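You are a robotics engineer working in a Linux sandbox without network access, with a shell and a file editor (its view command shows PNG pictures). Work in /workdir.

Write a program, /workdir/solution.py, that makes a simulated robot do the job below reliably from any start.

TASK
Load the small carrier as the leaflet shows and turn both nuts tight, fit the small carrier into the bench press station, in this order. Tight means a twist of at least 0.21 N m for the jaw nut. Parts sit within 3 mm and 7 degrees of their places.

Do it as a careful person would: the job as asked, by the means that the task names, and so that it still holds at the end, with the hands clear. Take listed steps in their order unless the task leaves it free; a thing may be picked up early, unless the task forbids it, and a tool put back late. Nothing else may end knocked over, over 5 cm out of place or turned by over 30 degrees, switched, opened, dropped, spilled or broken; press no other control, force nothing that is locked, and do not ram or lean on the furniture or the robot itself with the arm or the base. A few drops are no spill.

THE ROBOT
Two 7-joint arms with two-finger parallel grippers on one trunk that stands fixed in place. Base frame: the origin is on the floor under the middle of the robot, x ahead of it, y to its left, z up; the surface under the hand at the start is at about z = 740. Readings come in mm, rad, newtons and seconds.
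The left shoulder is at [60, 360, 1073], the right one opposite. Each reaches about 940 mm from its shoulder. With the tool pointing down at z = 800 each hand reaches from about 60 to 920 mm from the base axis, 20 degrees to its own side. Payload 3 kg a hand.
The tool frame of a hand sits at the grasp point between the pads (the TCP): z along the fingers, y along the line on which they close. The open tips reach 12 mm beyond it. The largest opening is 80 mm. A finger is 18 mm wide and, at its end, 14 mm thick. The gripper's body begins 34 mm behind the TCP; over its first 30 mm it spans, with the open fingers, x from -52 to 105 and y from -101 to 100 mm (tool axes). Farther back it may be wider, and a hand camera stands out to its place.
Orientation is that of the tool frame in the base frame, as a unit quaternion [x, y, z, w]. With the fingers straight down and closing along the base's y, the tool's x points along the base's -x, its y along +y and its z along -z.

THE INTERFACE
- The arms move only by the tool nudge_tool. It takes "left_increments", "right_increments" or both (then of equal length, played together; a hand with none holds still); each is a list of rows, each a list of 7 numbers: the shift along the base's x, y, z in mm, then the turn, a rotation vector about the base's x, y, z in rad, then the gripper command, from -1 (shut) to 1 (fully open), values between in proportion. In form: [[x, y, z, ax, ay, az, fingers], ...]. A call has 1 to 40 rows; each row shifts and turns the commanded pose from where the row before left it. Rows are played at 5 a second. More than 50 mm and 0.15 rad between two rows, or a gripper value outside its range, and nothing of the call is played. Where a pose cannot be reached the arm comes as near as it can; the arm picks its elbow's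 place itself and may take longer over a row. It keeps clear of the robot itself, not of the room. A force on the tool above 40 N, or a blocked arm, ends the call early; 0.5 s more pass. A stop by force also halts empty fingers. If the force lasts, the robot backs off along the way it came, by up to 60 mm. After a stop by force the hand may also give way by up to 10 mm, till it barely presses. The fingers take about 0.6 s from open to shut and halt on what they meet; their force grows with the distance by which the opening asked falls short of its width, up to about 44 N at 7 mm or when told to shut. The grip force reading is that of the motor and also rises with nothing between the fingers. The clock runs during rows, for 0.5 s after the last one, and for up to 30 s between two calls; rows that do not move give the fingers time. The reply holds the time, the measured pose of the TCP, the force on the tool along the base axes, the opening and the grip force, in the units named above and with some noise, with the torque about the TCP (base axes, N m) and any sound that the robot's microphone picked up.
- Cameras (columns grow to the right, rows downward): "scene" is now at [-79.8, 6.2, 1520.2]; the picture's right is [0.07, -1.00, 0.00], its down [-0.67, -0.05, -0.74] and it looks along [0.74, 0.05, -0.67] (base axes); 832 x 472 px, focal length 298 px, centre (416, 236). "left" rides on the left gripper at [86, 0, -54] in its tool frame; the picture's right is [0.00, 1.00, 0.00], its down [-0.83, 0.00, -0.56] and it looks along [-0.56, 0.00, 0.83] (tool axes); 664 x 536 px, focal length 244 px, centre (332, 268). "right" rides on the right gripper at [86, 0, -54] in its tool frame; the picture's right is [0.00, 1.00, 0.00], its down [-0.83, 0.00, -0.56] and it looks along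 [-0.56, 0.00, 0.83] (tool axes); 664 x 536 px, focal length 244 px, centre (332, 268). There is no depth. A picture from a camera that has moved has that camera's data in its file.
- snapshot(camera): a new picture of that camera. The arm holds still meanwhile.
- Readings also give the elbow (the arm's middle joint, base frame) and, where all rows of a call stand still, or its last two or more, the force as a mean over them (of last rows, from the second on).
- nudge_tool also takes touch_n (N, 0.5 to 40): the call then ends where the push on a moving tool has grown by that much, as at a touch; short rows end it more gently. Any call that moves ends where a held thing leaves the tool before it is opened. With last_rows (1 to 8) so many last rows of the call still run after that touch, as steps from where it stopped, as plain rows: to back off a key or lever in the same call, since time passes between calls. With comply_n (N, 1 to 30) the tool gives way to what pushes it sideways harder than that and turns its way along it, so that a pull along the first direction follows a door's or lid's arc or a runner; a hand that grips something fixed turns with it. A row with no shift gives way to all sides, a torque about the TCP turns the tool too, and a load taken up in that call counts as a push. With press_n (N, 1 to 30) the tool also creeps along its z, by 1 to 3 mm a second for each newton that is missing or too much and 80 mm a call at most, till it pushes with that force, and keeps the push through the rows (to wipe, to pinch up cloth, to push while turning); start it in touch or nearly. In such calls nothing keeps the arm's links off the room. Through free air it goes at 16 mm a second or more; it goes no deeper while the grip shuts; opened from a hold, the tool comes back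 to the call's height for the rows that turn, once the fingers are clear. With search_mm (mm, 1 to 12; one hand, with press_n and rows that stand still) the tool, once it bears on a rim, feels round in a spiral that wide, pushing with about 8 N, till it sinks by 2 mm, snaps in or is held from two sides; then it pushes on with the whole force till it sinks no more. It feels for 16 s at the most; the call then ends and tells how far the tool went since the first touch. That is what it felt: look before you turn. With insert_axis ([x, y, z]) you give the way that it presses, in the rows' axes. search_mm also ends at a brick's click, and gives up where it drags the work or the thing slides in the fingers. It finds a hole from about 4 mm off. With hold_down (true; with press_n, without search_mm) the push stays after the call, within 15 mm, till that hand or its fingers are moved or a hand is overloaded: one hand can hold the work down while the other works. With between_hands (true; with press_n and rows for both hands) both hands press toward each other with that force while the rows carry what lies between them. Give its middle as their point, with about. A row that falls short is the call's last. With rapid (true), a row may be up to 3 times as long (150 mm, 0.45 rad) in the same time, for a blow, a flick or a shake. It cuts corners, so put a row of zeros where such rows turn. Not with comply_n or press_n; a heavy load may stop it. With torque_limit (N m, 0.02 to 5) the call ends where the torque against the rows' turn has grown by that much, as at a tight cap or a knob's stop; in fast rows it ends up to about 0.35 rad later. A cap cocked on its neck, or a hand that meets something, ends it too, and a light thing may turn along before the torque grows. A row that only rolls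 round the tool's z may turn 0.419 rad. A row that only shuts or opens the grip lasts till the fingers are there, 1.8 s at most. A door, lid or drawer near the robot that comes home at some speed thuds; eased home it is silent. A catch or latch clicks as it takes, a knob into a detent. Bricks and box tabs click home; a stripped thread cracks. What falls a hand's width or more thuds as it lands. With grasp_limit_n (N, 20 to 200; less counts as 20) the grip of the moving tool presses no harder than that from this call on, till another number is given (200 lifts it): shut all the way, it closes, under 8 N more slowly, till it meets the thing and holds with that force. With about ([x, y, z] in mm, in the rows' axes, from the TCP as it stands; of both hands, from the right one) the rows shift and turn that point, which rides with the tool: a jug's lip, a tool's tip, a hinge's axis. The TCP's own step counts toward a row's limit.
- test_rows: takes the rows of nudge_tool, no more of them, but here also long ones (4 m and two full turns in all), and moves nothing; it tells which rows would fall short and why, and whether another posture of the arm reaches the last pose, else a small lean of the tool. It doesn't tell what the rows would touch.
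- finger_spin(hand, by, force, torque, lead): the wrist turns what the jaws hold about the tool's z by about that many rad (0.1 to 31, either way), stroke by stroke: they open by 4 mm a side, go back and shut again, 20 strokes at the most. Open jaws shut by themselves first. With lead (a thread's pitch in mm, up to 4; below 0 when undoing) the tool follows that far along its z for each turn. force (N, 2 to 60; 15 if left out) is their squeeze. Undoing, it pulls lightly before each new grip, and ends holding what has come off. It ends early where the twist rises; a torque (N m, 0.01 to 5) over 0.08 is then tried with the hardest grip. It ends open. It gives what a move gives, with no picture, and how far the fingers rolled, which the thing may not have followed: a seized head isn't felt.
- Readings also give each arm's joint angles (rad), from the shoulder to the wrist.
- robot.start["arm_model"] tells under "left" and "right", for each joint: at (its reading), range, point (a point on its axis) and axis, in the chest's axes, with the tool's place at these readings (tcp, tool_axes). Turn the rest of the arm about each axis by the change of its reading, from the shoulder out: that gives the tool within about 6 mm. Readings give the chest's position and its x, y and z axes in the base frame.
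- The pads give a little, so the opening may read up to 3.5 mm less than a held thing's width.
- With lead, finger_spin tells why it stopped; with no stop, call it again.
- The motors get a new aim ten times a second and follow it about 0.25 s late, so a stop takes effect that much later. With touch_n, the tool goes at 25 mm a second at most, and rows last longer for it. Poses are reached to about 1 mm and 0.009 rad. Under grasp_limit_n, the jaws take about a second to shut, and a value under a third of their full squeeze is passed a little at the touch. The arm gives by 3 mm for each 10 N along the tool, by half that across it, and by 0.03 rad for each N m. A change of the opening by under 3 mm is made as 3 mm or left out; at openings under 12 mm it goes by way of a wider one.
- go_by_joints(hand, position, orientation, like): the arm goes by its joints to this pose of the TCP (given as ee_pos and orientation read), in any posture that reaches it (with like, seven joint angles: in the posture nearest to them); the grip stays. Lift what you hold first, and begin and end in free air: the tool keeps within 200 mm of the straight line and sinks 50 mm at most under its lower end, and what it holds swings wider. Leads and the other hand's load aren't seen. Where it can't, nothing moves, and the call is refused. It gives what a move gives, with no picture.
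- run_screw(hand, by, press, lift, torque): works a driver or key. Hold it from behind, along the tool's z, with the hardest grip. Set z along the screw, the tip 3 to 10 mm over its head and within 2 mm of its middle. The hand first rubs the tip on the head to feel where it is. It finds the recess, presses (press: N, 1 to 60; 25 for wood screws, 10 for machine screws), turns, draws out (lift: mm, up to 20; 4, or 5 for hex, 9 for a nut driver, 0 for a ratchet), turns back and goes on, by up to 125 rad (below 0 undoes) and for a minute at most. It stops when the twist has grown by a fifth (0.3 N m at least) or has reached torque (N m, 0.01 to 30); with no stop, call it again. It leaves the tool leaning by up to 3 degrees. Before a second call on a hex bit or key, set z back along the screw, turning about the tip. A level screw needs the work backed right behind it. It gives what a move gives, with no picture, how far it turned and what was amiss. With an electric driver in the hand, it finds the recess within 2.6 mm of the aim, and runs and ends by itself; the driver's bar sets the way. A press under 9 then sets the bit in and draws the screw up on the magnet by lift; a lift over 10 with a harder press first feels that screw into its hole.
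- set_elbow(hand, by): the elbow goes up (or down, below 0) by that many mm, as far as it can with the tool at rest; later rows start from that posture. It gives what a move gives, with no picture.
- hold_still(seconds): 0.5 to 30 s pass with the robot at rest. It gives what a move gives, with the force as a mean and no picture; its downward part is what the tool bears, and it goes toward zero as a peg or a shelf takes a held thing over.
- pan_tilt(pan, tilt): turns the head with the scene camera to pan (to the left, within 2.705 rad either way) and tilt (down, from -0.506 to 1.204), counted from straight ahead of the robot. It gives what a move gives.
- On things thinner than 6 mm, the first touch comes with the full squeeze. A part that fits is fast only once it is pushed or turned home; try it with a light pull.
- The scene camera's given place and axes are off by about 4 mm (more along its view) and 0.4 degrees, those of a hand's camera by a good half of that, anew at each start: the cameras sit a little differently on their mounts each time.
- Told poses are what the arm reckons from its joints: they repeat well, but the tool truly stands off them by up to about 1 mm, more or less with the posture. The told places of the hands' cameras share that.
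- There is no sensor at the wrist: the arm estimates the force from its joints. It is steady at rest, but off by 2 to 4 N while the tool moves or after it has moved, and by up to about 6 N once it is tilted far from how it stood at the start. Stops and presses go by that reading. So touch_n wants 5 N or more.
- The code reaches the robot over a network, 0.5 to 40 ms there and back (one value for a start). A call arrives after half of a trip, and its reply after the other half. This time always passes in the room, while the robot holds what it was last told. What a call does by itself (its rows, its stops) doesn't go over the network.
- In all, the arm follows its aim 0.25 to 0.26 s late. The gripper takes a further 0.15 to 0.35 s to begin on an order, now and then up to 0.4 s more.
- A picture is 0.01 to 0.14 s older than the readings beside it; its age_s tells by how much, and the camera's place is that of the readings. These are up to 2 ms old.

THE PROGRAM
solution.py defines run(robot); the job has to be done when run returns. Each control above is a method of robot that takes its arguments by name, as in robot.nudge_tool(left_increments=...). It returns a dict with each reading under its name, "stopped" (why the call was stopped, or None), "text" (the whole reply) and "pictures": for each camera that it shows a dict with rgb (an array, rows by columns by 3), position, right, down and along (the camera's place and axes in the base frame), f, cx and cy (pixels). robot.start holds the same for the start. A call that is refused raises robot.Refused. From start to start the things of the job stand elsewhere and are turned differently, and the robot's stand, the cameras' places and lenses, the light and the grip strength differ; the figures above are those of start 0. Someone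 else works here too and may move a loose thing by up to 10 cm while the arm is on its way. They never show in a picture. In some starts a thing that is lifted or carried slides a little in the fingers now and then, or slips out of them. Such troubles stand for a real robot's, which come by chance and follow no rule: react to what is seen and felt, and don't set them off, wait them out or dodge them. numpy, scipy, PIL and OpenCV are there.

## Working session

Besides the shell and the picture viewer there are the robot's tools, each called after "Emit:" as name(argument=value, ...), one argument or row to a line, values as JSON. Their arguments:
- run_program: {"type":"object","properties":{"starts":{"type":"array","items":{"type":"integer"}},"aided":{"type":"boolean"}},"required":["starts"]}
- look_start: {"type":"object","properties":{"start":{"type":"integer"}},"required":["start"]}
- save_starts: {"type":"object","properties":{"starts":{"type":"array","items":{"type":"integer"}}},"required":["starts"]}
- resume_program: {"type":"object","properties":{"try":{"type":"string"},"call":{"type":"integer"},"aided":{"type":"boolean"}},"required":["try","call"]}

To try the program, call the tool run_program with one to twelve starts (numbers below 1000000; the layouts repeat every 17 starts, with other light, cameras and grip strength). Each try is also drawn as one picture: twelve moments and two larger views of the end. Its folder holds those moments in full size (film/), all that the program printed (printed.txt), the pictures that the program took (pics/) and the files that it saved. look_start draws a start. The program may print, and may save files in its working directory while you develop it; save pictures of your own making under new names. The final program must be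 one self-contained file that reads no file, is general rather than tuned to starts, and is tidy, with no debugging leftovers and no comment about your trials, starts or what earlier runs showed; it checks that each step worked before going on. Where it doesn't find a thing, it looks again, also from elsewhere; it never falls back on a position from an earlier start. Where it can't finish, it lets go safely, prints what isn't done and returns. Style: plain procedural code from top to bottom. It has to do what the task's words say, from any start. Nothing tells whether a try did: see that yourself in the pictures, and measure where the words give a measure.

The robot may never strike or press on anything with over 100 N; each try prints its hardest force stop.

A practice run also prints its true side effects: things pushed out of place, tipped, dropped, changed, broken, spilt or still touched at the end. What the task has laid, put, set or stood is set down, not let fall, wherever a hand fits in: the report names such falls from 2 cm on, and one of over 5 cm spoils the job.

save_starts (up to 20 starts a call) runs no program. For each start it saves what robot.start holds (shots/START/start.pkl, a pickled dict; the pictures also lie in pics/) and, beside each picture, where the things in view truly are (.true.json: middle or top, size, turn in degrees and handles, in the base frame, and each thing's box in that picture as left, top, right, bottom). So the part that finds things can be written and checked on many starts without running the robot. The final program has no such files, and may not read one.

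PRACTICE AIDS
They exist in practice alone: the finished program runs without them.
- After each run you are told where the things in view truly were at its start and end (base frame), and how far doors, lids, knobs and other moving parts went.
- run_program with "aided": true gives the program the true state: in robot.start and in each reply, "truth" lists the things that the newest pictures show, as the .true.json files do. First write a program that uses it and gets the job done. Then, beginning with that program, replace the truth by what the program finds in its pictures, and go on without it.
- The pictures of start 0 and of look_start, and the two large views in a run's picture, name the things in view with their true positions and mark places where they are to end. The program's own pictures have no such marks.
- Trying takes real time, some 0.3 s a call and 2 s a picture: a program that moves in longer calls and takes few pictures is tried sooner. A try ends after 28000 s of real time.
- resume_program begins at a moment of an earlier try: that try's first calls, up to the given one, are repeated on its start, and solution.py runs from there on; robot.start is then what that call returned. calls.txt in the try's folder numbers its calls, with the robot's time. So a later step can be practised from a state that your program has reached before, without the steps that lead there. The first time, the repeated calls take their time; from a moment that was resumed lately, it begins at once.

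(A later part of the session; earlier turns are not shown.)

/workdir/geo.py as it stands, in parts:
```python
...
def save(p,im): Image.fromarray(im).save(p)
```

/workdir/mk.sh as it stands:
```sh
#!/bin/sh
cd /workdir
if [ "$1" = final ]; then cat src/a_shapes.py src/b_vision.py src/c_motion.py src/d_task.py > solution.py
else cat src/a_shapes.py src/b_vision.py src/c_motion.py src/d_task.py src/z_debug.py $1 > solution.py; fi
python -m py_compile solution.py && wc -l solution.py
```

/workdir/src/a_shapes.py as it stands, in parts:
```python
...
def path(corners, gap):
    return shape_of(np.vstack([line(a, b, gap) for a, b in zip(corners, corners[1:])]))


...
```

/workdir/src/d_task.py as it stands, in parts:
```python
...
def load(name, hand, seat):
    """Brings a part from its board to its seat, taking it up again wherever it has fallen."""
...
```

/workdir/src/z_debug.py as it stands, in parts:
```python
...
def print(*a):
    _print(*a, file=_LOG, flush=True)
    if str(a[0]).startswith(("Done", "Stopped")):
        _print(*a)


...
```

Emit:
run_program(
  starts=[100,101,102,103,104,105,106,107,108,109,110,111],
)

```text
start 100: the program ran to its end; ended at 1120 s after 654 calls; force stops 0; side effects: none; picture: runs/056_start100/film.png
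truly, at the start (base frame, mm): small carrier middle [707.0, 98.0, 789.0], turned -102.0 degrees; carrier dowel middle [664.0, 511.0, 757.0], turned -115.0 degrees; side plate middle [707.0, 463.0, 767.0], turned -115.0 degrees; carrier dowel middle [645.0, 470.0, 757.0], turned -115.0 degrees; side plate middle [665.0, 372.0, 767.0], turned -115.0 degrees; nylon pad middle [755.0, 317.0, 758.0], turned -115.0 degrees; finned head middle [807.0, 429.0, 781.0], turned -115.0 degrees; clamp jaw middle [868.0, -174.0, 763.0], turned -99.0 degrees; short guide middle [752.0, -90.0, 764.0], turned -99.0 degrees; guide drift middle [739.0, -177.0, 761.0], turned -99.0 degrees; short guide middle [746.0, -133.0, 764.0], turned -99.0 degrees; guide drift middle [733.0, -220.0, 761.0], turned -99.0 degrees; jaw nut middle [808.0, -124.0, 765.0], turned -99.0 degrees; jaw nut middle [796.0, -204.0, 765.0], turned -99.0 degrees; bench press station top [910.0, 90.0, 770.0], turned -90.0 degrees; jaw board middle [807.0, -165.0, 752.0], turned -99.0 degrees
truly, at the end (base frame, mm): small carrier middle [910.0, 90.0, 819.0], turned -90.0 degrees; side plate middle [916.0, 90.0, 796.0], turned -90.0 degrees; finned head middle [960.0, 89.0, 817.0], turned -90.0 degrees; clamp jaw middle [960.0, 90.0, 849.0], turned -90.0 degrees; short guide middle [960.0, 107.0, 850.0], turned -90.0 degrees; guide drift middle [960.0, 107.0, 873.0], turned -90.0 degrees; short guide middle [960.0, 71.0, 850.0], turned -90.0 degrees; guide drift middle [960.0, 72.0, 873.0], turned -90.0 degrees; jaw nut middle [960.0, 24.0, 861.0], turned -166.0 degrees; jaw nut middle [960.0, 156.0, 861.0], turned -160.0 degrees; bench press station top [910.0, 90.0, 770.0], turned -90.0 degrees; head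 board middle [727.0, 398.0, 747.0], turned -115.0 degrees
Done: the carrier is loaded, its nuts are tight and it stands in the press.

start 101: the program ran to its end; ended at 1015 s after 626 calls; force stops 0; side effects: none; picture: runs/056_start101/film.png
truly, at the start (base frame, mm): small carrier middle [724.0, 79.0, 789.0], turned -106.0 degrees; carrier dowel middle [668.0, 429.0, 757.0], turned -87.0 degrees; side plate middle [729.0, 407.0, 767.0], turned -87.0 degrees; carrier dowel middle [670.0, 384.0, 757.0], turned -87.0 degrees; side plate middle [733.0, 307.0, 767.0], turned -87.0 degrees; nylon pad middle [839.0, 300.0, 758.0], turned -87.0 degrees; finned head middle [833.0, 424.0, 781.0], turned -87.0 degrees; clamp jaw middle [851.0, -208.0, 763.0], turned -93.0 degrees; short guide middle [727.0, -137.0, 764.0], turned -93.0 degrees; guide drift middle [723.0, -225.0, 761.0], turned -93.0 degrees; short guide middle [725.0, -181.0, 764.0], turned -93.0 degrees; guide drift middle [721.0, -268.0, 761.0], turned -93.0 degrees; jaw nut middle [786.0, -165.0, 765.0], turned -93.0 degrees; jaw nut middle [782.0, -245.0, 765.0], turned -93.0 degrees; bench press station top [910.0, 90.0, 770.0], turned -90.0 degrees; jaw board middle [789.0, -205.0, 752.0], turned -93.0 degrees
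truly, at the end (base frame, mm): small carrier middle [911.0, 90.0, 819.0], turned -90.0 degrees; side plate middle [917.0, 90.0, 796.0], turned -89.0 degrees; finned head middle [960.0, 91.0, 817.0], turned -90.0 degrees; clamp jaw middle [961.0, 91.0, 849.0], turned -89.0 degrees; short guide middle [961.0, 109.0, 850.0], turned -90.0 degrees; guide drift middle [961.0, 109.0, 873.0], turned -90.0 degrees; short guide middle [961.0, 73.0, 850.0], turned -90.0 degrees; guide drift middle [960.0, 73.0, 873.0], turned -90.0 degrees; jaw nut middle [961.0, 25.0, 861.0], turned -149.0 degrees; jaw nut middle [960.0, 157.0, 861.0], turned -145.0 degrees; bench press station top [910.0, 90.0, 770.0], turned -90.0 degrees; head board middle [776.0, 359.0, 747.0], turned -87.0 degrees; jaw board middle [789.0, -205.0, 752.0], turned -93.0 degrees
Done: the carrier is loaded, its nuts are tight and it stands in the press.

start 102: the program ran to its end; ended at 902 s after 581 calls; force stops 0; side effects: none; picture: runs/056_start102/film.png
truly, at the start (base frame, mm): small carrier middle [701.0, 57.0, 789.0], turned -58.0 degrees; carrier dowel middle [657.0, 482.0, 757.0], turned -95.0 degrees; side plate middle [715.0, 452.0, 767.0], turned -95.0 degrees; carrier dowel middle [654.0, 437.0, 757.0], turned -95.0 degrees; side plate middle [707.0, 352.0, 767.0], turned -95.0 degrees; nylon pad middle [811.0, 332.0, 758.0], turned -95.0 degrees; finned head middle [821.0, 455.0, 781.0], turned -95.0 degrees; clamp jaw middle [803.0, -202.0, 763.0], turned -89.0 degrees; short guide middle [675.0, -137.0, 764.0], turned -89.0 degrees; guide drift middle [676.0, -225.0, 761.0], turned -89.0 degrees; short guide middle [675.0, -181.0, 764.0], turned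 -89.0 degrees; guide drift middle [676.0, -269.0, 761.0], turned -89.0 degrees; jaw nut middle [735.0, -163.0, 765.0], turned -89.0 degrees; jaw nut middle [736.0, -243.0, 765.0], turned -89.0 degrees; bench press station top [910.0, 90.0, 770.0], turned -90.0 degrees; head board middle [756.0, 398.0, 747.0], turned -95.0 degrees
truly, at the end (base frame, mm): small carrier middle [911.0, 90.0, 819.0], turned -90.0 degrees; side plate middle [917.0, 91.0, 796.0], turned -90.0 degrees; finned head middle [961.0, 89.0, 817.0], turned -90.0 degrees; clamp jaw middle [961.0, 91.0, 849.0], turned -90.0 degrees; short guide middle [961.0, 107.0, 850.0], turned -90.0 degrees; guide drift middle [960.0, 107.0, 873.0], turned -90.0 degrees; short guide middle [960.0, 71.0, 850.0], turned -89.0 degrees; guide drift middle [960.0, 71.0, 873.0], turned -90.0 degrees; jaw nut middle [960.0, 24.0, 861.0], turned -146.0 degrees; jaw nut middle [961.0, 156.0, 861.0], turned -142.0 degrees; bench press station top [910.0, 90.0, 770.0], turned -90.0 degrees; head board middle [756.0, 398.0, 747.0], turned -95.0 degrees; jaw board middle [741.0, -203.0, 752.0], turned -89.0 degrees
Done: the carrier is loaded, its nuts are tight and it stands in the press.

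start 103: the program ran to its end; ended at 892 s after 579 calls; force stops 0; side effects: none; picture: runs/056_start103/film.png
truly, at the start (base frame, mm): small carrier middle [653.0, 122.0, 789.0], turned -89.0 degrees; carrier dowel middle [652.0, 483.0, 757.0], turned -105.0 degrees; side plate middle [703.0, 444.0, 767.0], turned -105.0 degrees; carrier dowel middle [640.0, 440.0, 757.0], turned -105.0 degrees; side plate middle [678.0, 347.0, 767.0], turned -105.0 degrees; nylon pad middle [777.0, 309.0, 758.0], turned -105.0 degrees; finned head middle [808.0, 429.0, 781.0], turned -105.0 degrees; clamp jaw middle [769.0, -145.0, 763.0], turned -107.0 degrees; short guide middle [667.0, -44.0, 764.0], turned -107.0 degrees; guide drift middle [641.0, -128.0, 761.0], turned -107.0 degrees; short guide middle [654.0, -86.0, 764.0], turned -107.0 degrees; guide drift middle [628.0, -170.0, 761.0], turned -107.0 degrees; jaw nut middle [717.0, -87.0, 765.0], turned -107.0 degrees; jaw nut middle [693.0, -163.0, 765.0], turned -107.0 degrees; bench press station top [910.0, 90.0, 770.0], turned -90.0 degrees; jaw board middle [710.0, -127.0, 752.0], turned -107.0 degrees
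truly, at the end (base frame, mm): small carrier middle [910.0, 91.0, 819.0], turned -90.0 degrees; side plate middle [916.0, 91.0, 796.0], turned -90.0 degrees; finned head middle [960.0, 91.0, 817.0], turned -90.0 degrees; clamp jaw middle [960.0, 92.0, 849.0], turned -90.0 degrees; short guide middle [960.0, 109.0, 850.0], turned -90.0 degrees; guide drift middle [960.0, 109.0, 873.0], turned -90.0 degrees; short guide middle [960.0, 73.0, 850.0], turned -90.0 degrees; guide drift middle [960.0, 73.0, 873.0], turned -90.0 degrees; jaw nut middle [960.0, 25.0, 861.0], turned -166.0 degrees; jaw nut middle [959.0, 157.0, 861.0], turned -158.0 degrees; bench press station top [910.0, 90.0, 770.0], turned -90.0 degrees; head board middle [734.0, 384.0, 747.0], turned -105.0 degrees; jaw board middle [709.0, -127.0, 752.0], turned -107.0 degrees
Done: the carrier is loaded, its nuts are tight and it stands in the press.

start 104: the program ran to its end; ended at 916 s after 584 calls; force stops 0; side effects: none; picture: runs/056_start104/film.png
truly, at the start (base frame, mm): small carrier middle [682.0, 93.0, 789.0], turned -90.0 degrees; carrier dowel middle [610.0, 397.0, 757.0], turned -85.0 degrees; side plate middle [672.0, 377.0, 767.0], turned -85.0 degrees; carrier dowel middle [613.0, 352.0, 757.0], turned -85.0 degrees; side plate middle [680.0, 277.0, 767.0], turned -85.0 degrees; nylon pad middle [785.0, 274.0, 758.0], turned -85.0 degrees; finned head middle [775.0, 397.0, 781.0], turned -85.0 degrees; clamp jaw middle [708.0, -104.0, 763.0], turned -88.0 degrees; short guide middle [579.0, -43.0, 764.0], turned -88.0 degrees; guide drift middle [582.0, -131.0, 761.0], turned -88.0 degrees; short guide middle [581.0, -87.0, 764.0], turned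 -88.0 degrees; guide drift middle [584.0, -175.0, 761.0], turned -88.0 degrees; jaw nut middle [640.0, -67.0, 765.0], turned -88.0 degrees; jaw nut middle [643.0, -147.0, 765.0], turned -88.0 degrees; bench press station top [910.0, 90.0, 770.0], turned -90.0 degrees; jaw board middle [647.0, -107.0, 752.0], turned -88.0 degrees
truly, at the end (base frame, mm): small carrier middle [910.0, 90.0, 819.0], turned -90.0 degrees; side plate middle [916.0, 89.0, 796.0], turned -90.0 degrees; finned head middle [959.0, 89.0, 817.0], turned -91.0 degrees; clamp jaw middle [960.0, 90.0, 849.0], turned -90.0 degrees; short guide middle [959.0, 107.0, 850.0], turned -89.0 degrees; guide drift middle [960.0, 107.0, 873.0], turned -90.0 degrees; short guide middle [960.0, 71.0, 850.0], turned -90.0 degrees; guide drift middle [959.0, 71.0, 873.0], turned -90.0 degrees; jaw nut middle [960.0, 24.0, 861.0], turned -176.0 degrees; jaw nut middle [960.0, 156.0, 861.0], turned -167.0 degrees; bench press station top [910.0, 90.0, 770.0], turned -90.0 degrees; head board middle [721.0, 331.0, 747.0], turned -85.0 degrees; jaw board middle [646.0, -107.0, 752.0], turned -88.0 degrees
Done: the carrier is loaded, its nuts are tight and it stands in the press.

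start 105: the program ran to its end; ended at 889 s after 578 calls; force stops 0; side effects: none; picture: runs/056_start105/film.png
truly, at the start (base frame, mm): small carrier middle [669.0, 92.0, 789.0], turned -86.0 degrees; carrier dowel middle [649.0, 437.0, 757.0], turned -98.0 degrees; side plate middle [705.0, 404.0, 767.0], turned -98.0 degrees; carrier dowel middle [643.0, 392.0, 757.0], turned -98.0 degrees; side plate middle [691.0, 305.0, 767.0], turned -98.0 degrees; nylon pad middle [794.0, 279.0, 758.0], turned -98.0 degrees; finned head middle [810.0, 402.0, 781.0], turned -98.0 degrees; clamp jaw middle [743.0, -135.0, 763.0], turned -98.0 degrees; short guide middle [626.0, -52.0, 764.0], turned -98.0 degrees; guide drift middle [614.0, -139.0, 761.0], turned -98.0 degrees; short guide middle [620.0, -95.0, 764.0], turned -98.0 degrees; guide drift middle [608.0, -182.0, 761.0], turned -98.0 degrees; jaw nut middle [682.0, -86.0, 765.0], turned -98.0 degrees; jaw nut middle [671.0, -165.0, 765.0], turned -98.0 degrees; bench press station top [910.0, 90.0, 770.0], turned -90.0 degrees; jaw board middle [681.0, -126.0, 752.0], turned -98.0 degrees
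truly, at the end (base frame, mm): small carrier middle [911.0, 90.0, 819.0], turned -90.0 degrees; side plate middle [916.0, 90.0, 796.0], turned -90.0 degrees; finned head middle [961.0, 90.0, 817.0], turned -90.0 degrees; clamp jaw middle [960.0, 90.0, 849.0], turned -90.0 degrees; short guide middle [961.0, 108.0, 850.0], turned -90.0 degrees; guide drift middle [961.0, 108.0, 873.0], turned -90.0 degrees; short guide middle [961.0, 72.0, 850.0], turned -91.0 degrees; guide drift middle [960.0, 72.0, 873.0], turned -90.0 degrees; jaw nut middle [961.0, 24.0, 861.0], turned -158.0 degrees; jaw nut middle [960.0, 156.0, 861.0], turned -155.0 degrees; bench press station top [910.0, 90.0, 770.0], turned -90.0 degrees; head board middle [743.0, 349.0, 747.0], turned -98.0 degrees; jaw board middle [681.0, -126.0, 752.0], turned -98.0 degrees
Done: the carrier is loaded, its nuts are tight and it stands in the press.

start 106: the program ran to its end; ended at 880 s after 578 calls; force stops 0; side effects: none; picture: runs/056_start106/film.png
truly, at the start (base frame, mm): small carrier middle [673.0, 50.0, 789.0], turned -93.0 degrees; carrier dowel middle [595.0, 427.0, 757.0], turned -99.0 degrees; side plate middle [651.0, 393.0, 767.0], turned -99.0 degrees; carrier dowel middle [588.0, 382.0, 757.0], turned -99.0 degrees; side plate middle [635.0, 294.0, 767.0], turned -99.0 degrees; nylon pad middle [737.0, 265.0, 758.0], turned -99.0 degrees; finned head middle [756.0, 388.0, 781.0], turned -99.0 degrees; clamp jaw middle [736.0, -151.0, 763.0], turned -92.0 degrees; short guide middle [611.0, -80.0, 764.0], turned -92.0 degrees; guide drift middle [608.0, -168.0, 761.0], turned -92.0 degrees; short guide middle [610.0, -124.0, 764.0], turned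 -92.0 degrees; guide drift middle [606.0, -212.0, 761.0], turned -92.0 degrees; jaw nut middle [670.0, -108.0, 765.0], turned -92.0 degrees; jaw nut middle [667.0, -188.0, 765.0], turned -92.0 degrees; bench press station top [910.0, 90.0, 770.0], turned -90.0 degrees; head board middle [687.0, 336.0, 747.0], turned -99.0 degrees
truly, at the end (base frame, mm): small carrier middle [911.0, 91.0, 819.0], turned -90.0 degrees; side plate middle [916.0, 91.0, 796.0], turned -90.0 degrees; finned head middle [960.0, 91.0, 817.0], turned -90.0 degrees; clamp jaw middle [961.0, 91.0, 849.0], turned -90.0 degrees; short guide middle [960.0, 108.0, 850.0], turned -89.0 degrees; guide drift middle [960.0, 108.0, 873.0], turned -90.0 degrees; short guide middle [960.0, 73.0, 850.0], turned -90.0 degrees; guide drift middle [960.0, 73.0, 873.0], turned -89.0 degrees; jaw nut middle [960.0, 25.0, 861.0], turned -152.0 degrees; jaw nut middle [960.0, 157.0, 861.0], turned -144.0 degrees; bench press station top [910.0, 90.0, 770.0], turned -90.0 degrees; head board middle [687.0, 336.0, 747.0], turned -99.0 degrees; jaw board middle [674.0, -148.0, 752.0], turned -92.0 degrees
Done: the carrier is loaded, its nuts are tight and it stands in the press.

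start 107: the program ran to its end; ended at 1427 s after 798 calls; force stops 1, the hardest at 58 N; side effects: none; picture: runs/056_start107/film.png
truly, at the start (base frame, mm): small carrier middle [723.0, 83.0, 789.0], turned -92.0 degrees; carrier dowel middle [657.0, 506.0, 757.0], turned -115.0 degrees; side plate middle [701.0, 458.0, 767.0], turned -115.0 degrees; carrier dowel middle [638.0, 465.0, 757.0], turned -115.0 degrees; side plate middle [659.0, 367.0, 767.0], turned -115.0 degrees; nylon pad middle [749.0, 312.0, 758.0], turned -115.0 degrees; finned head middle [801.0, 425.0, 781.0], turned -115.0 degrees; clamp jaw middle [778.0, -120.0, 763.0], turned -67.0 degrees; short guide middle [635.0, -108.0, 764.0], turned -67.0 degrees; guide drift middle [669.0, -190.0, 761.0], turned -67.0 degrees; short guide middle [652.0, -149.0, 764.0], turned -67.0 degrees; guide drift middle [687.0, -230.0, 761.0], turned -67.0 degrees; jaw nut middle [701.0, -109.0, 765.0], turned -67.0 degrees; jaw nut middle [732.0, -183.0, 765.0], turned -67.0 degrees; bench press station top [910.0, 90.0, 770.0], turned -90.0 degrees; head board middle [721.0, 394.0, 747.0], turned -115.0 degrees
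truly, at the end (base frame, mm): small carrier middle [911.0, 91.0, 819.0], turned -89.0 degrees; side plate middle [917.0, 91.0, 796.0], turned -89.0 degrees; finned head middle [961.0, 91.0, 817.0], turned -89.0 degrees; clamp jaw middle [961.0, 92.0, 849.0], turned -89.0 degrees; short guide middle [961.0, 109.0, 850.0], turned -90.0 degrees; guide drift middle [960.0, 109.0, 873.0], turned -91.0 degrees; short guide middle [961.0, 73.0, 850.0], turned -90.0 degrees; guide drift middle [961.0, 73.0, 873.0], turned -89.0 degrees; jaw nut middle [961.0, 26.0, 861.0], turned -164.0 degrees; jaw nut middle [960.0, 158.0, 861.0], turned -156.0 degrees; bench press station top [910.0, 90.0, 770.0], turned -90.0 degrees; head board middle [721.0, 394.0, 747.0], turned -115.0 degrees; jaw board middle [721.0, -144.0, 752.0], turned -67.0 degrees
Done: the carrier is loaded, its nuts are tight and it stands in the press.

start 108: the program ran to its end; ended at 981 s after 627 calls; force stops 0; side effects: none; picture: runs/056_start108/film.png
truly, at the start (base frame, mm): small carrier middle [711.0, 85.0, 789.0], turned -107.0 degrees; carrier dowel middle [668.0, 512.0, 757.0], turned -107.0 degrees; side plate middle [718.0, 471.0, 767.0], turned -107.0 degrees; carrier dowel middle [655.0, 469.0, 757.0], turned -107.0 degrees; side plate middle [689.0, 375.0, 767.0], turned -107.0 degrees; nylon pad middle [786.0, 333.0, 758.0], turned -107.0 degrees; finned head middle [822.0, 451.0, 781.0], turned -107.0 degrees; clamp jaw middle [775.0, -143.0, 763.0], turned -58.0 degrees; short guide middle [632.0, -153.0, 764.0], turned -58.0 degrees; guide drift middle [678.0, -228.0, 761.0], turned -58.0 degrees; short guide middle [655.0, -191.0, 764.0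], turned -58.0 degrees; guide drift middle [702.0, -266.0, 761.0], turned -58.0 degrees; jaw nut middle [697.0, -144.0, 765.0], turned -58.0 degrees; jaw nut middle [739.0, -212.0, 765.0], turned -58.0 degrees; bench press station top [910.0, 90.0, 770.0], turned -90.0 degrees; head board middle [747.0, 410.0, 747.0], turned -107.0 degrees
truly, at the end (base frame, mm): small carrier middle [910.0, 90.0, 819.0], turned -90.0 degrees; side plate middle [916.0, 90.0, 796.0], turned -90.0 degrees; finned head middle [960.0, 89.0, 817.0], turned -90.0 degrees; clamp jaw middle [960.0, 90.0, 849.0], turned -90.0 degrees; short guide middle [960.0, 107.0, 850.0], turned -90.0 degrees; guide drift middle [960.0, 108.0, 873.0], turned -90.0 degrees; short guide middle [960.0, 71.0, 850.0], turned -91.0 degrees; guide drift middle [960.0, 72.0, 873.0], turned -91.0 degrees; jaw nut middle [959.0, 24.0, 861.0], turned -147.0 degrees; jaw nut middle [960.0, 156.0, 861.0], turned -142.0 degrees; bench press station top [910.0, 90.0, 770.0], turned -90.0 degrees; head board middle [747.0, 410.0, 747.0], turned -107.0 degrees; jaw board middle [722.0, -175.0, 752.0], turned -58.0 degrees
Done: the carrier is loaded, its nuts are tight and it stands in the press.

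start 109: the program ran to its end; ended at 949 s after 601 calls; force stops 0; side effects: none; picture: runs/056_start109/film.png
truly, at the start (base frame, mm): small carrier middle [720.0, 102.0, 789.0], turned -118.0 degrees; carrier dowel middle [596.0, 465.0, 757.0], turned -95.0 degrees; side plate middle [654.0, 435.0, 767.0], turned -95.0 degrees; carrier dowel middle [593.0, 420.0, 757.0], turned -95.0 degrees; side plate middle [646.0, 335.0, 767.0], turned -95.0 degrees; nylon pad middle [749.0, 314.0, 758.0], turned -95.0 degrees; finned head middle [760.0, 438.0, 781.0], turned -95.0 degrees; clamp jaw middle [797.0, -175.0, 763.0], turned -102.0 degrees; short guide middle [687.0, -84.0, 764.0], turned -102.0 degrees; guide drift middle [668.0, -170.0, 761.0], turned -102.0 degrees; short guide middle [678.0, -127.0, 764.0], turned -102.0 degrees; guide drift middle [659.0, -213.0, 761.0], turned -102.0 degrees; jaw nut middle [740.0, -122.0, 765.0], turned -102.0 degrees; jaw nut middle [723.0, -200.0, 765.0], turned -102.0 degrees; bench press station top [910.0, 90.0, 770.0], turned -90.0 degrees; jaw board middle [736.0, -162.0, 752.0], turned -102.0 degrees
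truly, at the end (base frame, mm): small carrier middle [910.0, 91.0, 819.0], turned -90.0 degrees; side plate middle [916.0, 91.0, 796.0], turned -90.0 degrees; finned head middle [959.0, 91.0, 817.0], turned -90.0 degrees; clamp jaw middle [959.0, 92.0, 849.0], turned -90.0 degrees; short guide middle [959.0, 109.0, 850.0], turned -90.0 degrees; guide drift middle [959.0, 109.0, 873.0], turned -90.0 degrees; short guide middle [958.0, 73.0, 850.0], turned -90.0 degrees; guide drift middle [958.0, 73.0, 873.0], turned -89.0 degrees; jaw nut middle [960.0, 25.0, 861.0], turned -147.0 degrees; jaw nut middle [959.0, 157.0, 861.0], turned -142.0 degrees; bench press station top [910.0, 90.0, 770.0], turned -90.0 degrees; head board middle [695.0, 381.0, 747.0], turned -95.0 degrees; jaw board middle [736.0, -162.0, 752.0], turned -102.0 degrees
Done: the carrier is loaded, its nuts are tight and it stands in the press.

start 110: the program ran to its end; ended at 926 s after 593 calls; force stops 0; side effects: none; picture: runs/056_start110/film.png
truly, at the start (base frame, mm): small carrier middle [677.0, 41.0, 789.0], turned -93.0 degrees; carrier dowel middle [615.0, 440.0, 757.0], turned -73.0 degrees; side plate middle [679.0, 433.0, 767.0], turned -73.0 degrees; carrier dowel middle [628.0, 397.0, 757.0], turned -73.0 degrees; side plate middle [708.0, 337.0, 767.0], turned -73.0 degrees; nylon pad middle [812.0, 356.0, 758.0], turned -73.0 degrees; finned head middle [776.0, 475.0, 781.0], turned -73.0 degrees; clamp jaw middle [873.0, -209.0, 763.0], turned -112.0 degrees; short guide middle [779.0, -101.0, 764.0], turned -112.0 degrees; guide drift middle [746.0, -183.0, 761.0], turned -112.0 degrees; short guide middle [763.0, -142.0, 764.0],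 turned -112.0 degrees; guide drift middle [730.0, -224.0, 761.0], turned -112.0 degrees; jaw nut middle [825.0, -147.0, 765.0], turned -112.0 degrees; jaw nut middle [796.0, -222.0, 765.0], turned -112.0 degrees; bench press station top [910.0, 90.0, 770.0], turned -90.0 degrees; jaw board middle [815.0, -186.0, 752.0], turned -112.0 degrees
truly, at the end (base frame, mm): small carrier middle [911.0, 89.0, 819.0], turned -89.0 degrees; side plate middle [916.0, 89.0, 796.0], turned -89.0 degrees; finned head middle [960.0, 90.0, 817.0], turned -89.0 degrees; clamp jaw middle [960.0, 90.0, 849.0], turned -89.0 degrees; short guide middle [960.0, 108.0, 850.0], turned -90.0 degrees; guide drift middle [960.0, 109.0, 873.0], turned -90.0 degrees; short guide middle [961.0, 72.0, 850.0], turned -89.0 degrees; guide drift middle [961.0, 72.0, 873.0], turned -90.0 degrees; jaw nut middle [961.0, 24.0, 861.0], turned -167.0 degrees; jaw nut middle [960.0, 156.0, 861.0], turned -159.0 degrees; bench press station top [910.0, 90.0, 770.0], turned -90.0 degrees; head board middle [737.0, 398.0, 747.0], turned -73.0 degrees
Done: the carrier is loaded, its nuts are tight and it stands in the press.

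start 111: the program ran to its end; ended at 1008 s after 631 calls; force stops 0; side effects: none; picture: runs/056_start111/film.png
truly, at the start (base frame, mm): small carrier middle [707.0, 99.0, 789.0], turned -114.0 degrees; carrier dowel middle [602.0, 453.0, 757.0], turned -94.0 degrees; side plate middle [661.0, 424.0, 767.0], turned -94.0 degrees; carrier dowel middle [599.0, 408.0, 757.0], turned -94.0 degrees; side plate middle [654.0, 324.0, 767.0], turned -94.0 degrees; nylon pad middle [758.0, 305.0, 758.0], turned -94.0 degrees; finned head middle [766.0, 429.0, 781.0], turned -94.0 degrees; clamp jaw middle [852.0, -151.0, 763.0], turned -85.0 degrees; short guide middle [720.0, -95.0, 764.0], turned -85.0 degrees; guide drift middle [727.0, -183.0, 761.0], turned -85.0 degrees; short guide middle [723.0, -139.0, 764.0], turned -85.0 degrees; guide drift middle [730.0, -226.0, 761.0], turned -85.0 degrees; jaw nut middle [782.0, -116.0, 765.0], turned -85.0 degrees; jaw nut middle [788.0, -196.0, 765.0], turned -85.0 degrees; bench press station top [910.0, 90.0, 770.0], turned -90.0 degrees; jaw board middle [790.0, -155.0, 752.0], turned -85.0 degrees
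truly, at the end (base frame, mm): small carrier middle [910.0, 90.0, 819.0], turned -90.0 degrees; side plate middle [916.0, 90.0, 796.0], turned -90.0 degrees; finned head middle [960.0, 89.0, 817.0], turned -89.0 degrees; clamp jaw middle [960.0, 90.0, 849.0], turned -90.0 degrees; short guide middle [960.0, 107.0, 850.0], turned -91.0 degrees; guide drift middle [959.0, 107.0, 873.0], turned -90.0 degrees; short guide middle [960.0, 71.0, 850.0], turned -89.0 degrees; guide drift middle [960.0, 71.0, 873.0], turned -90.0 degrees; jaw nut middle [960.0, 24.0, 861.0], turned -144.0 degrees; jaw nut middle [959.0, 156.0, 861.0], turned -139.0 degrees; bench press station top [910.0, 90.0, 770.0], turned -90.0 degrees; head board middle [702.0, 371.0, 747.0], turned -94.0 degrees; jaw board middle [790.0, -155.0, 752.0], turned -85.0 degrees
Done: the carrier is loaded, its nuts are tight and it stands in the press.
```

View /workdir/runs/056_start107/film.png

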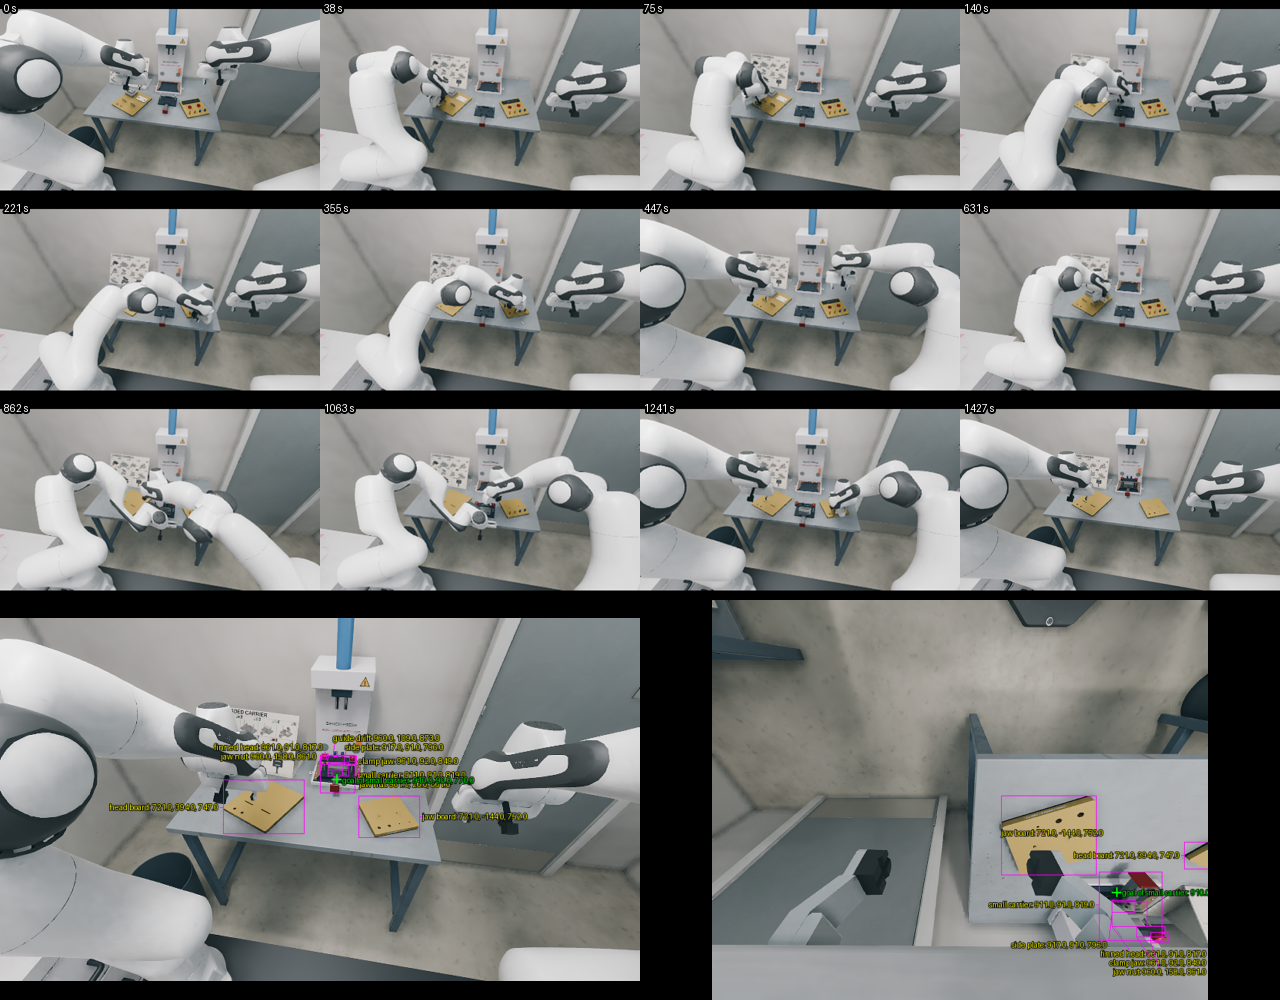

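```bash
cd /workdir && ls runs/056_start107 | head -20; ls runs/056_start107/pics | wc -l; head -5 runs/056_start107/calls.txt; grep -n -i -E "stop|thud|sound|left the|slip" runs/056_start107/calls.txt | head -60; cat pl.sh
```

```text
calls.txt
film
film.png
pics
printed.txt
solution.py
292
1 1.6 s nudge_tool
2 2.6 s hold_still
3 2.6 s snapshot
4 6.0 s nudge_tool
5 7.7 s nudge_tool
#!/usr/bin/env python3
"""pl.sh RUN [from to] [-s]: compact log"""
import sys,re
short='-s' in sys.argv;A=[a for a in sys.argv[1:] if a!='-s']
a,b=(int(A[1]),int(A[2])) if len(A)>2 else (0,99999)
last=None
import os
D=f'/workdir/runs/{A[0]}/'
for l in open(D+('log.txt' if os.path.exists(D+'log.txt') else 'printed.txt')):
    l=l.rstrip();note=''
    m=re.search(r"hardest press of base, trunk or arm so far: (\d+)",l);n=re.search(r"stops so far: (\d+), the hardest at (\d+)",l)
    state=(m and m.group(1),n and n.group(2))
    if (m or n) and state!=last: note=' <<press %s, stop %s>>'%state;last=state
    l=re.sub(r"""['"](hardest press|stops so far|(left|right) joints allow)[^\]]*?['"](, |(?=\]))""","",l);l=re.sub(r'\["(left|right) joints allow.*','',l).replace('[]','').rstrip()
    l=re.sub(r'STOP +(stopped in row \d+ \([a-z ]*\): )?the force on the tool changed.{0,15}','TOUCH',l)
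    c=re.match(r' *[\d.]+ c(\d+)',l)
    if c and not a<=int(c.group(1))<=b: continue
    if not note:
        if re.search(r"c\d+ +[lr] \w+ \{\} .* [\d.]+$",l) and not re.search(r' (pick|take_hold|let_go|tighten) ',l): continue
        if 'refine 5' in l or ' find ' in l: continue
        if short and not re.search(r'==|!!|refine 3|grasp|Stopped|Done|Error|STOP|thud|Traceback|RETURN',l): continue
        if short and re.search('== (find_loose|see_at|tighten |run_down|slide_c|load|tighten_nuts|fit_into)|torque_limit|RETURNED',l): continue
    print(re.sub(r' +',' ',l)[:170]+note)
```

```bash
cd /workdir && cat src/z_debug.py | head -120; ./mk.sh; for s in 100 101 102 103 104 105 106 107 108 109 110 111; do echo -n "$s: "; ls runs/056_start$s/pics/*.png | wc -l; done
```

```text
# ---- development hooks
import pickle as _pk, traceback as _tb, sys as _sys
np.set_printoptions(precision=1, suppress=True, linewidth=200)
_D = {"log": [], "truth": [], "depth": 0, "n": 0, "calls": 0}
_TN = {"dowel": "carrier dowel", "side plate": "side plate", "pad": "nylon pad", "head": "finned head", "jaw": "clamp jaw",
       "guide": "short guide", "drift": "guide drift", "nut": "jaw nut"}


_print, _LOG = print, open("log.txt", "w")


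def print(*a):
    _print(*a, file=_LOG, flush=True)
    if str(a[0]).startswith(("Done", "Stopped")):
        _print(*a)


def _p(pose):
    return "(%.1f %.1f %.1f y%.1f t%.1f)" % (*pose[:3, 3], yaw_of(pose), tilt_of(pose))


def _say(*a):
    print("%6.1f c%d" % (rig["readings"]["t"], _D["calls"]), *a)


def _true(kind, pose):
    name = _TN.get(kind, "small carrier")
    L = [t for t in _D["truth"] if t["name"] == name]
    if not L:
        return ""
    at = moved(pose, (-49.5, 0, 49)) if name == "small carrier" else pose[:3, 3]
    t = min(L, key=lambda t: np.linalg.norm(t["centre"][:2] - at[:2]))
    return "| true-est %s z %s yaw %s tilt %s" % (t["centre"][:2] - at[:2], t["foot_top_z"], t["yaw"] + 90, t["tilt"])


def _kind(shape):
    return next((k for k, s in SHAPES.items() if s is shape), "stack")


class _Robot:
    def __init__(s, r):
        s.r, s.start, s.Refused = r, r.start, r.Refused

    def __getattr__(s, name):
        def call(**k):
            out = getattr(s.r, name)(**k)
            _D["calls"] += 1
            if name == "snapshot":
                _D["truth"] = out.get("truth", [])
            elif name == "go_by_joints":
                print("%6.1f c%d" % (out["t"], _D["calls"]), "  by joints", k["hand"], np.array(rig["readings"][k["hand"] + "_joint angles"]), np.array(out[k["hand"] + "_joint angles"]), out["stopped"] or "")
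            elif name == "nudge_tool":
                h = "left" if "left_increments" in k else "right"
                opts = {a: b for a, b in k.items() if "incre" not in a}
                extra = [l for l in out["text"].split("\n") if l and "joints allow" not in l and not l.startswith(("hardest press", "stops so far", "left_", "right_", "t:", "chest", "head pan", "truth", "stopped", "left joints", "right joints"))]
                if "about" in k:
                    for hh in SIDE:
                        print("%6.1f c%d" % (out["t"], _D["calls"]), "   both", hh[0], np.array(out[hh + "_ee_pos"]), "F", out[hh + "_ft_force"], "T", out[hh + "_ft_torque"], "w", out[hh + "_grip_width"], out[hh + "_gripper_force"], out["stopped"] or "", [e[:200] for e in extra] or "")
                elif out["stopped"] or opts or extra or (len(k[h + "_increments"]) == 2 and not np.any(np.array(k[h + "_increments"])[:, :6])) or _sys._getframe(3).f_code.co_name == "roll":
                    print("%6.1f c%d" % (out["t"], _D["calls"]), "  ", h[0], _sys._getframe(4).f_code.co_name.replace("<genexpr>", "carry"), opts, np.array(out[h + "_ee_pos"]), "F", out[h + "_ft_force"], "Tz", out[h + "_ft_torque"][2],
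                          "w", out[h + "_grip_width"], out[h + "_gripper_force"], "STOP " + out["stopped"].split(":")[-1][:45] if out["stopped"] else "", [e[:400] for e in extra] or "")
            return out
        return call


def _wrap(name):
    inner = globals()[name]

    def outer(view, shape, *a, **k):
        _D["depth"] += 1
        try:
            out = inner(view, shape, *a, **k)
        finally:
            _D["depth"] -= 1
        if _D["depth"] == 0 and _sys._getframe(1).f_code.co_name not in ("lens_pose", "refine"):
            pose, share = out
            kind = _kind(shape)
            _say("  #%d" % _D["calls"], _sys._getframe(1).f_code.co_name, kind, _p(pose), "share %.2f" % share,
                 _true(kind, pose) if kind in _TN or kind in ("stack", "carrier") else "")
            _D["log"].append(dict(call=_D["calls"], by=_sys._getframe(1).f_code.co_name, kind=kind, pose=pose, share=share, args=a, loaded=dict(loaded), bench=dict(bench),
                                  waiting=dict(waiting), held=dict(held), views=[{k: v for k, v in w.items() if k not in ("rgb", "maps", "solids")} for w in (view if isinstance(view, list) else [view])], truth=_D["truth"], r={k: v for k, v in rig["readings"].items() if k not in ("pictures", "text", "truth")}))
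        return out
    globals()[name] = outer


for _n in ("fit", "search", "search_level"):
    _wrap(_n)


def _announce(name):
    inner = globals()[name]

    def outer(*a, **k):
        _say("==", name, *[x for x in a[:2] if isinstance(x, str)])
        _D.setdefault("states", {})[_D["calls"]] = (name, a, dict(bench), dict(loaded), dict(rig["lens"]), dict(rig["opening"]), dict(waiting), dict(held))
        return inner(*a, **k)
    globals()[name] = outer


for _n in ("load", "slide_carrier", "tighten_nuts", "run_down", "tighten", "nose_onto_bed", "push_home", "draw_closer", "find_loose", "fit_into_press", "put_on_bench", "see_at_press", "drag_clear", "push_clear", "wind_up"):
    _announce(_n)
_sink = sink_to


def sink_to(hand, pose):
    _sink(hand, pose)
    _say("   sunk err", coordinates(hand, tool_pose(hand)) - coordinates(hand, pose))


_look = look


def look(hand):
    view = _look(hand)
    view.update(call=_D["calls"], hand=hand, width=reading(hand, "grip_width"))
    return view


1777 solution.py
100: 110
101: 107
102: 93
103: 93
104: 93
105: 93
106: 93
107: 146
108: 97
109: 95
110: 96
111: 106
```

Emit:
run_program(
  starts=[107],
  aided=true,
)

```text
start 107: the program ran to its end; ended at 1082 s after 649 calls; force stops 0; side effects: none; picture: runs/057_start107/film.png
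truly, at the start (base frame, mm): small carrier middle [723.0, 83.0, 789.0], turned -92.0 degrees; carrier dowel middle [657.0, 506.0, 757.0], turned -115.0 degrees; side plate middle [701.0, 458.0, 767.0], turned -115.0 degrees; carrier dowel middle [638.0, 465.0, 757.0], turned -115.0 degrees; side plate middle [659.0, 367.0, 767.0], turned -115.0 degrees; nylon pad middle [749.0, 312.0, 758.0], turned -115.0 degrees; finned head middle [801.0, 425.0, 781.0], turned -115.0 degrees; clamp jaw middle [778.0, -120.0, 763.0], turned -67.0 degrees; short guide middle [635.0, -108.0, 764.0], turned -67.0 degrees; guide drift middle [669.0, -190.0, 761.0], turned -67.0 degrees; short guide middle [652.0, -149.0, 764.0], turned -67.0 degrees; guide drift middle [687.0, -230.0, 761.0], turned -67.0 degrees; jaw nut middle [701.0, -109.0, 765.0], turned -67.0 degrees; jaw nut middle [732.0, -183.0, 765.0], turned -67.0 degrees; bench press station top [910.0, 90.0, 770.0], turned -90.0 degrees; head board middle [721.0, 394.0, 747.0], turned -115.0 degrees
truly, at the end (base frame, mm): small carrier middle [910.0, 90.0, 819.0], turned -90.0 degrees; side plate middle [916.0, 90.0, 796.0], turned -90.0 degrees; finned head middle [961.0, 90.0, 817.0], turned -90.0 degrees; clamp jaw middle [960.0, 91.0, 849.0], turned -90.0 degrees; short guide middle [961.0, 108.0, 850.0], turned -90.0 degrees; guide drift middle [960.0, 107.0, 873.0], turned -90.0 degrees; short guide middle [961.0, 72.0, 850.0], turned -90.0 degrees; guide drift middle [961.0, 72.0, 873.0], turned -123.0 degrees; jaw nut middle [960.0, 24.0, 861.0], turned -164.0 degrees; jaw nut middle [960.0, 156.0, 861.0], turned -171.0 degrees; bench press station top [910.0, 90.0, 770.0], turned -90.0 degrees; head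 board middle [721.0, 394.0, 747.0], turned -115.0 degrees; jaw board middle [721.0, -144.0, 752.0], turned -67.0 degrees
Done: the carrier is loaded, its nuts are tight and it stands in the press.
```

```bash
cd /workdir && ls runs/056_start107/pics | sed -n 1,12p; python3 - <<'E'
import glob,json,os
from PIL import Image,ImageDraw
D='runs/056_start107/'
calls=[l.split() for l in open(D+'calls.txt')]
snaps=[c for c in calls if c[3]=='snapshot']
fs=sorted(glob.glob(D+'pics/*.png'))
print(len(snaps),len(fs)); print(open(fs[5][:-4]+'.json').read())
fs=[f for f in fs if not os.path.basename(f).startswith('000')]
for f,c in zip(fs,snaps):
    j=json.load(open(f[:-4]+'.json'))
    if 100<float(c[1])<640: print(os.path.basename(f),c[0],c[1],[round(x) for x in j['position']])
E
```

```text
000_left.json
000_left.png
000_right.json
000_right.png
000_scene.json
000_scene.png
003_right.json
003_right.png
008_left.json
008_left.png
012_left.json
012_left.png
143 146
{"position": [620.5, 89.1, 1049.1], "right": [-0.0068, 1.0, 0.0019], "down": [0.9396, 0.0058, 0.3422], "along": [0.3422, 0.0042, -0.9396], "f": 244.5, "cx": 332.0, "cy": 268.0, "age_s": 0.045}
088_left.png 72 118.8 [808, 157, 856]
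092_left.png 75 125.0 [681, 236, 856]
095_left.png 78 130.9 [676, 86, 856]
104_left.png 85 150.0 [540, 91, 1050]
107_left.png 88 154.2 [620, 132, 1048]
111_left.png 91 157.3 [551, 211, 1049]
114_left.png 94 160.6 [550, 53, 1049]
118_left.png 97 185.0 [817, 133, 862]
121_left.png 100 190.9 [696, 215, 862]
125_left.png 103 197.7 [685, 66, 863]
136_left.png 112 222.6 [636, -214, 811]
146_left.png 121 237.3 [607, -132, 1042]
149_left.png 124 241.1 [470, -149, 1049]
152_left.png 127 243.5 [400, -69, 1049]
155_left.png 130 247.7 [405, -173, 1048]
161_right.png 135 275.4 [628, -115, 885]
164_right.png 138 281.1 [629, -264, 886]
168_right.png 141 286.7 [757, -189, 886]
174_left.png 146 306.2 [704, -146, 889]
177_left.png 149 311.6 [618, -26, 889]
180_left.png 152 317.0 [556, -160, 890]
184_left.png 155 329.9 [640, -187, 863]
187_left.png 158 335.9 [567, -58, 863]
190_left.png 161 341.9 [493, -188, 863]
194_left.png 164 356.3 [720, -140, 871]
197_left.png 167 362.2 [633, -22, 871]
200_left.png 170 368.4 [573, -158, 872]
206_right.png 175 380.3 [509, -229, 1047]
209_right.png 178 382.7 [440, -149, 1049]
212_right.png 181 385.3 [440, -309, 1049]
216_right.png 184 402.4 [520, -134, 860]
219_right.png 187 408.3 [525, -281, 859]
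222_right.png 190 414.3 [651, -203, 860]
232_right.png 199 433.9 [645, -252, 820]
242_right.png 208 446.8 [620, -144, 1049]
245_right.png 211 451.2 [471, -208, 1048]
248_right.png 214 453.6 [399, -129, 1048]
251_right.png 217 456.3 [400, -290, 1049]
255_right.png 220 474.1 [526, -137, 861]
258_right.png 223 480.1 [528, -284, 860]
261_right.png 226 486.2 [656, -206, 860]
275_right.png 238 526.9 [493, -131, 763]
286_right.png 249 542.6 [619, -143, 1048]
289_right.png 252 546.2 [465, -204, 1049]
292_right.png 255 548.6 [395, -124, 1048]
295_right.png 258 551.9 [395, -284, 1048]
299_right.png 261 570.0 [526, -134, 868]
302_right.png 264 576.0 [529, -283, 866]
305_right.png 267 582.0 [655, -205, 868]
315_right.png 276 608.0 [610, -22, 841]
323_right.png 284 615.8 [611, -22, 849]
328_left.png 289 627.8 [788, 394, 854]
```

```bash
cd /workdir && python3 - <<'E'
import glob,json,os
from PIL import Image,ImageDraw
D='runs/056_start107/pics/'
fs=sorted(glob.glob(D+'*.png'))
fs=[f for f in fs if 50<=int(os.path.basename(f)[:3])<=323]
names=[os.path.basename(f) for f in fs]
print(names)
pick=[f for f in fs if int(os.path.basename(f)[:3]) in (88,95,104,118,125,136,146,161,216,222,232,242,255,261,275,286,299,305,315,323)]
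W,H=400,323
im=Image.new('RGB',(W*5,H*4))
for i,f in enumerate(pick[:20]):
    t=Image.open(f).convert('RGB').resize((W,H)); ImageDraw.Draw(t).text((4,4),os.path.basename(f),fill=(255,0,255)); im.paste(t,(W*(i%5),H*(i//5)))
im.save('/tmp/m.png')
E
```

```text
['057_left.png', '061_left.png', '074_left.png', '077_left.png', '081_left.png', '084_left.png', '088_left.png', '092_left.png', '095_left.png', '104_left.png', '107_left.png', '111_left.png', '114_left.png', '118_left.png', '121_left.png', '125_left.png', '136_left.png', '146_left.png', '149_left.png', '152_left.png', '155_left.png', '161_right.png', '164_right.png', '168_right.png', '174_left.png', '177_left.png', '180_left.png', '184_left.png', '187_left.png', '190_left.png', '194_left.png', '197_left.png', '200_left.png', '206_right.png', '209_right.png', '212_right.png', '216_right.png', '219_right.png', '222_right.png', '232_right.png', '242_right.png', '245_right.png', '248_right.png', '251_right.png', '255_right.png', '258_right.png', '261_right.png', '275_right.png', '286_right.png', '289_right.png', '292_right.png', '295_right.png', '299_right.png', '302_right.png', '305_right.png', '315_right.png', '323_right.png']
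```

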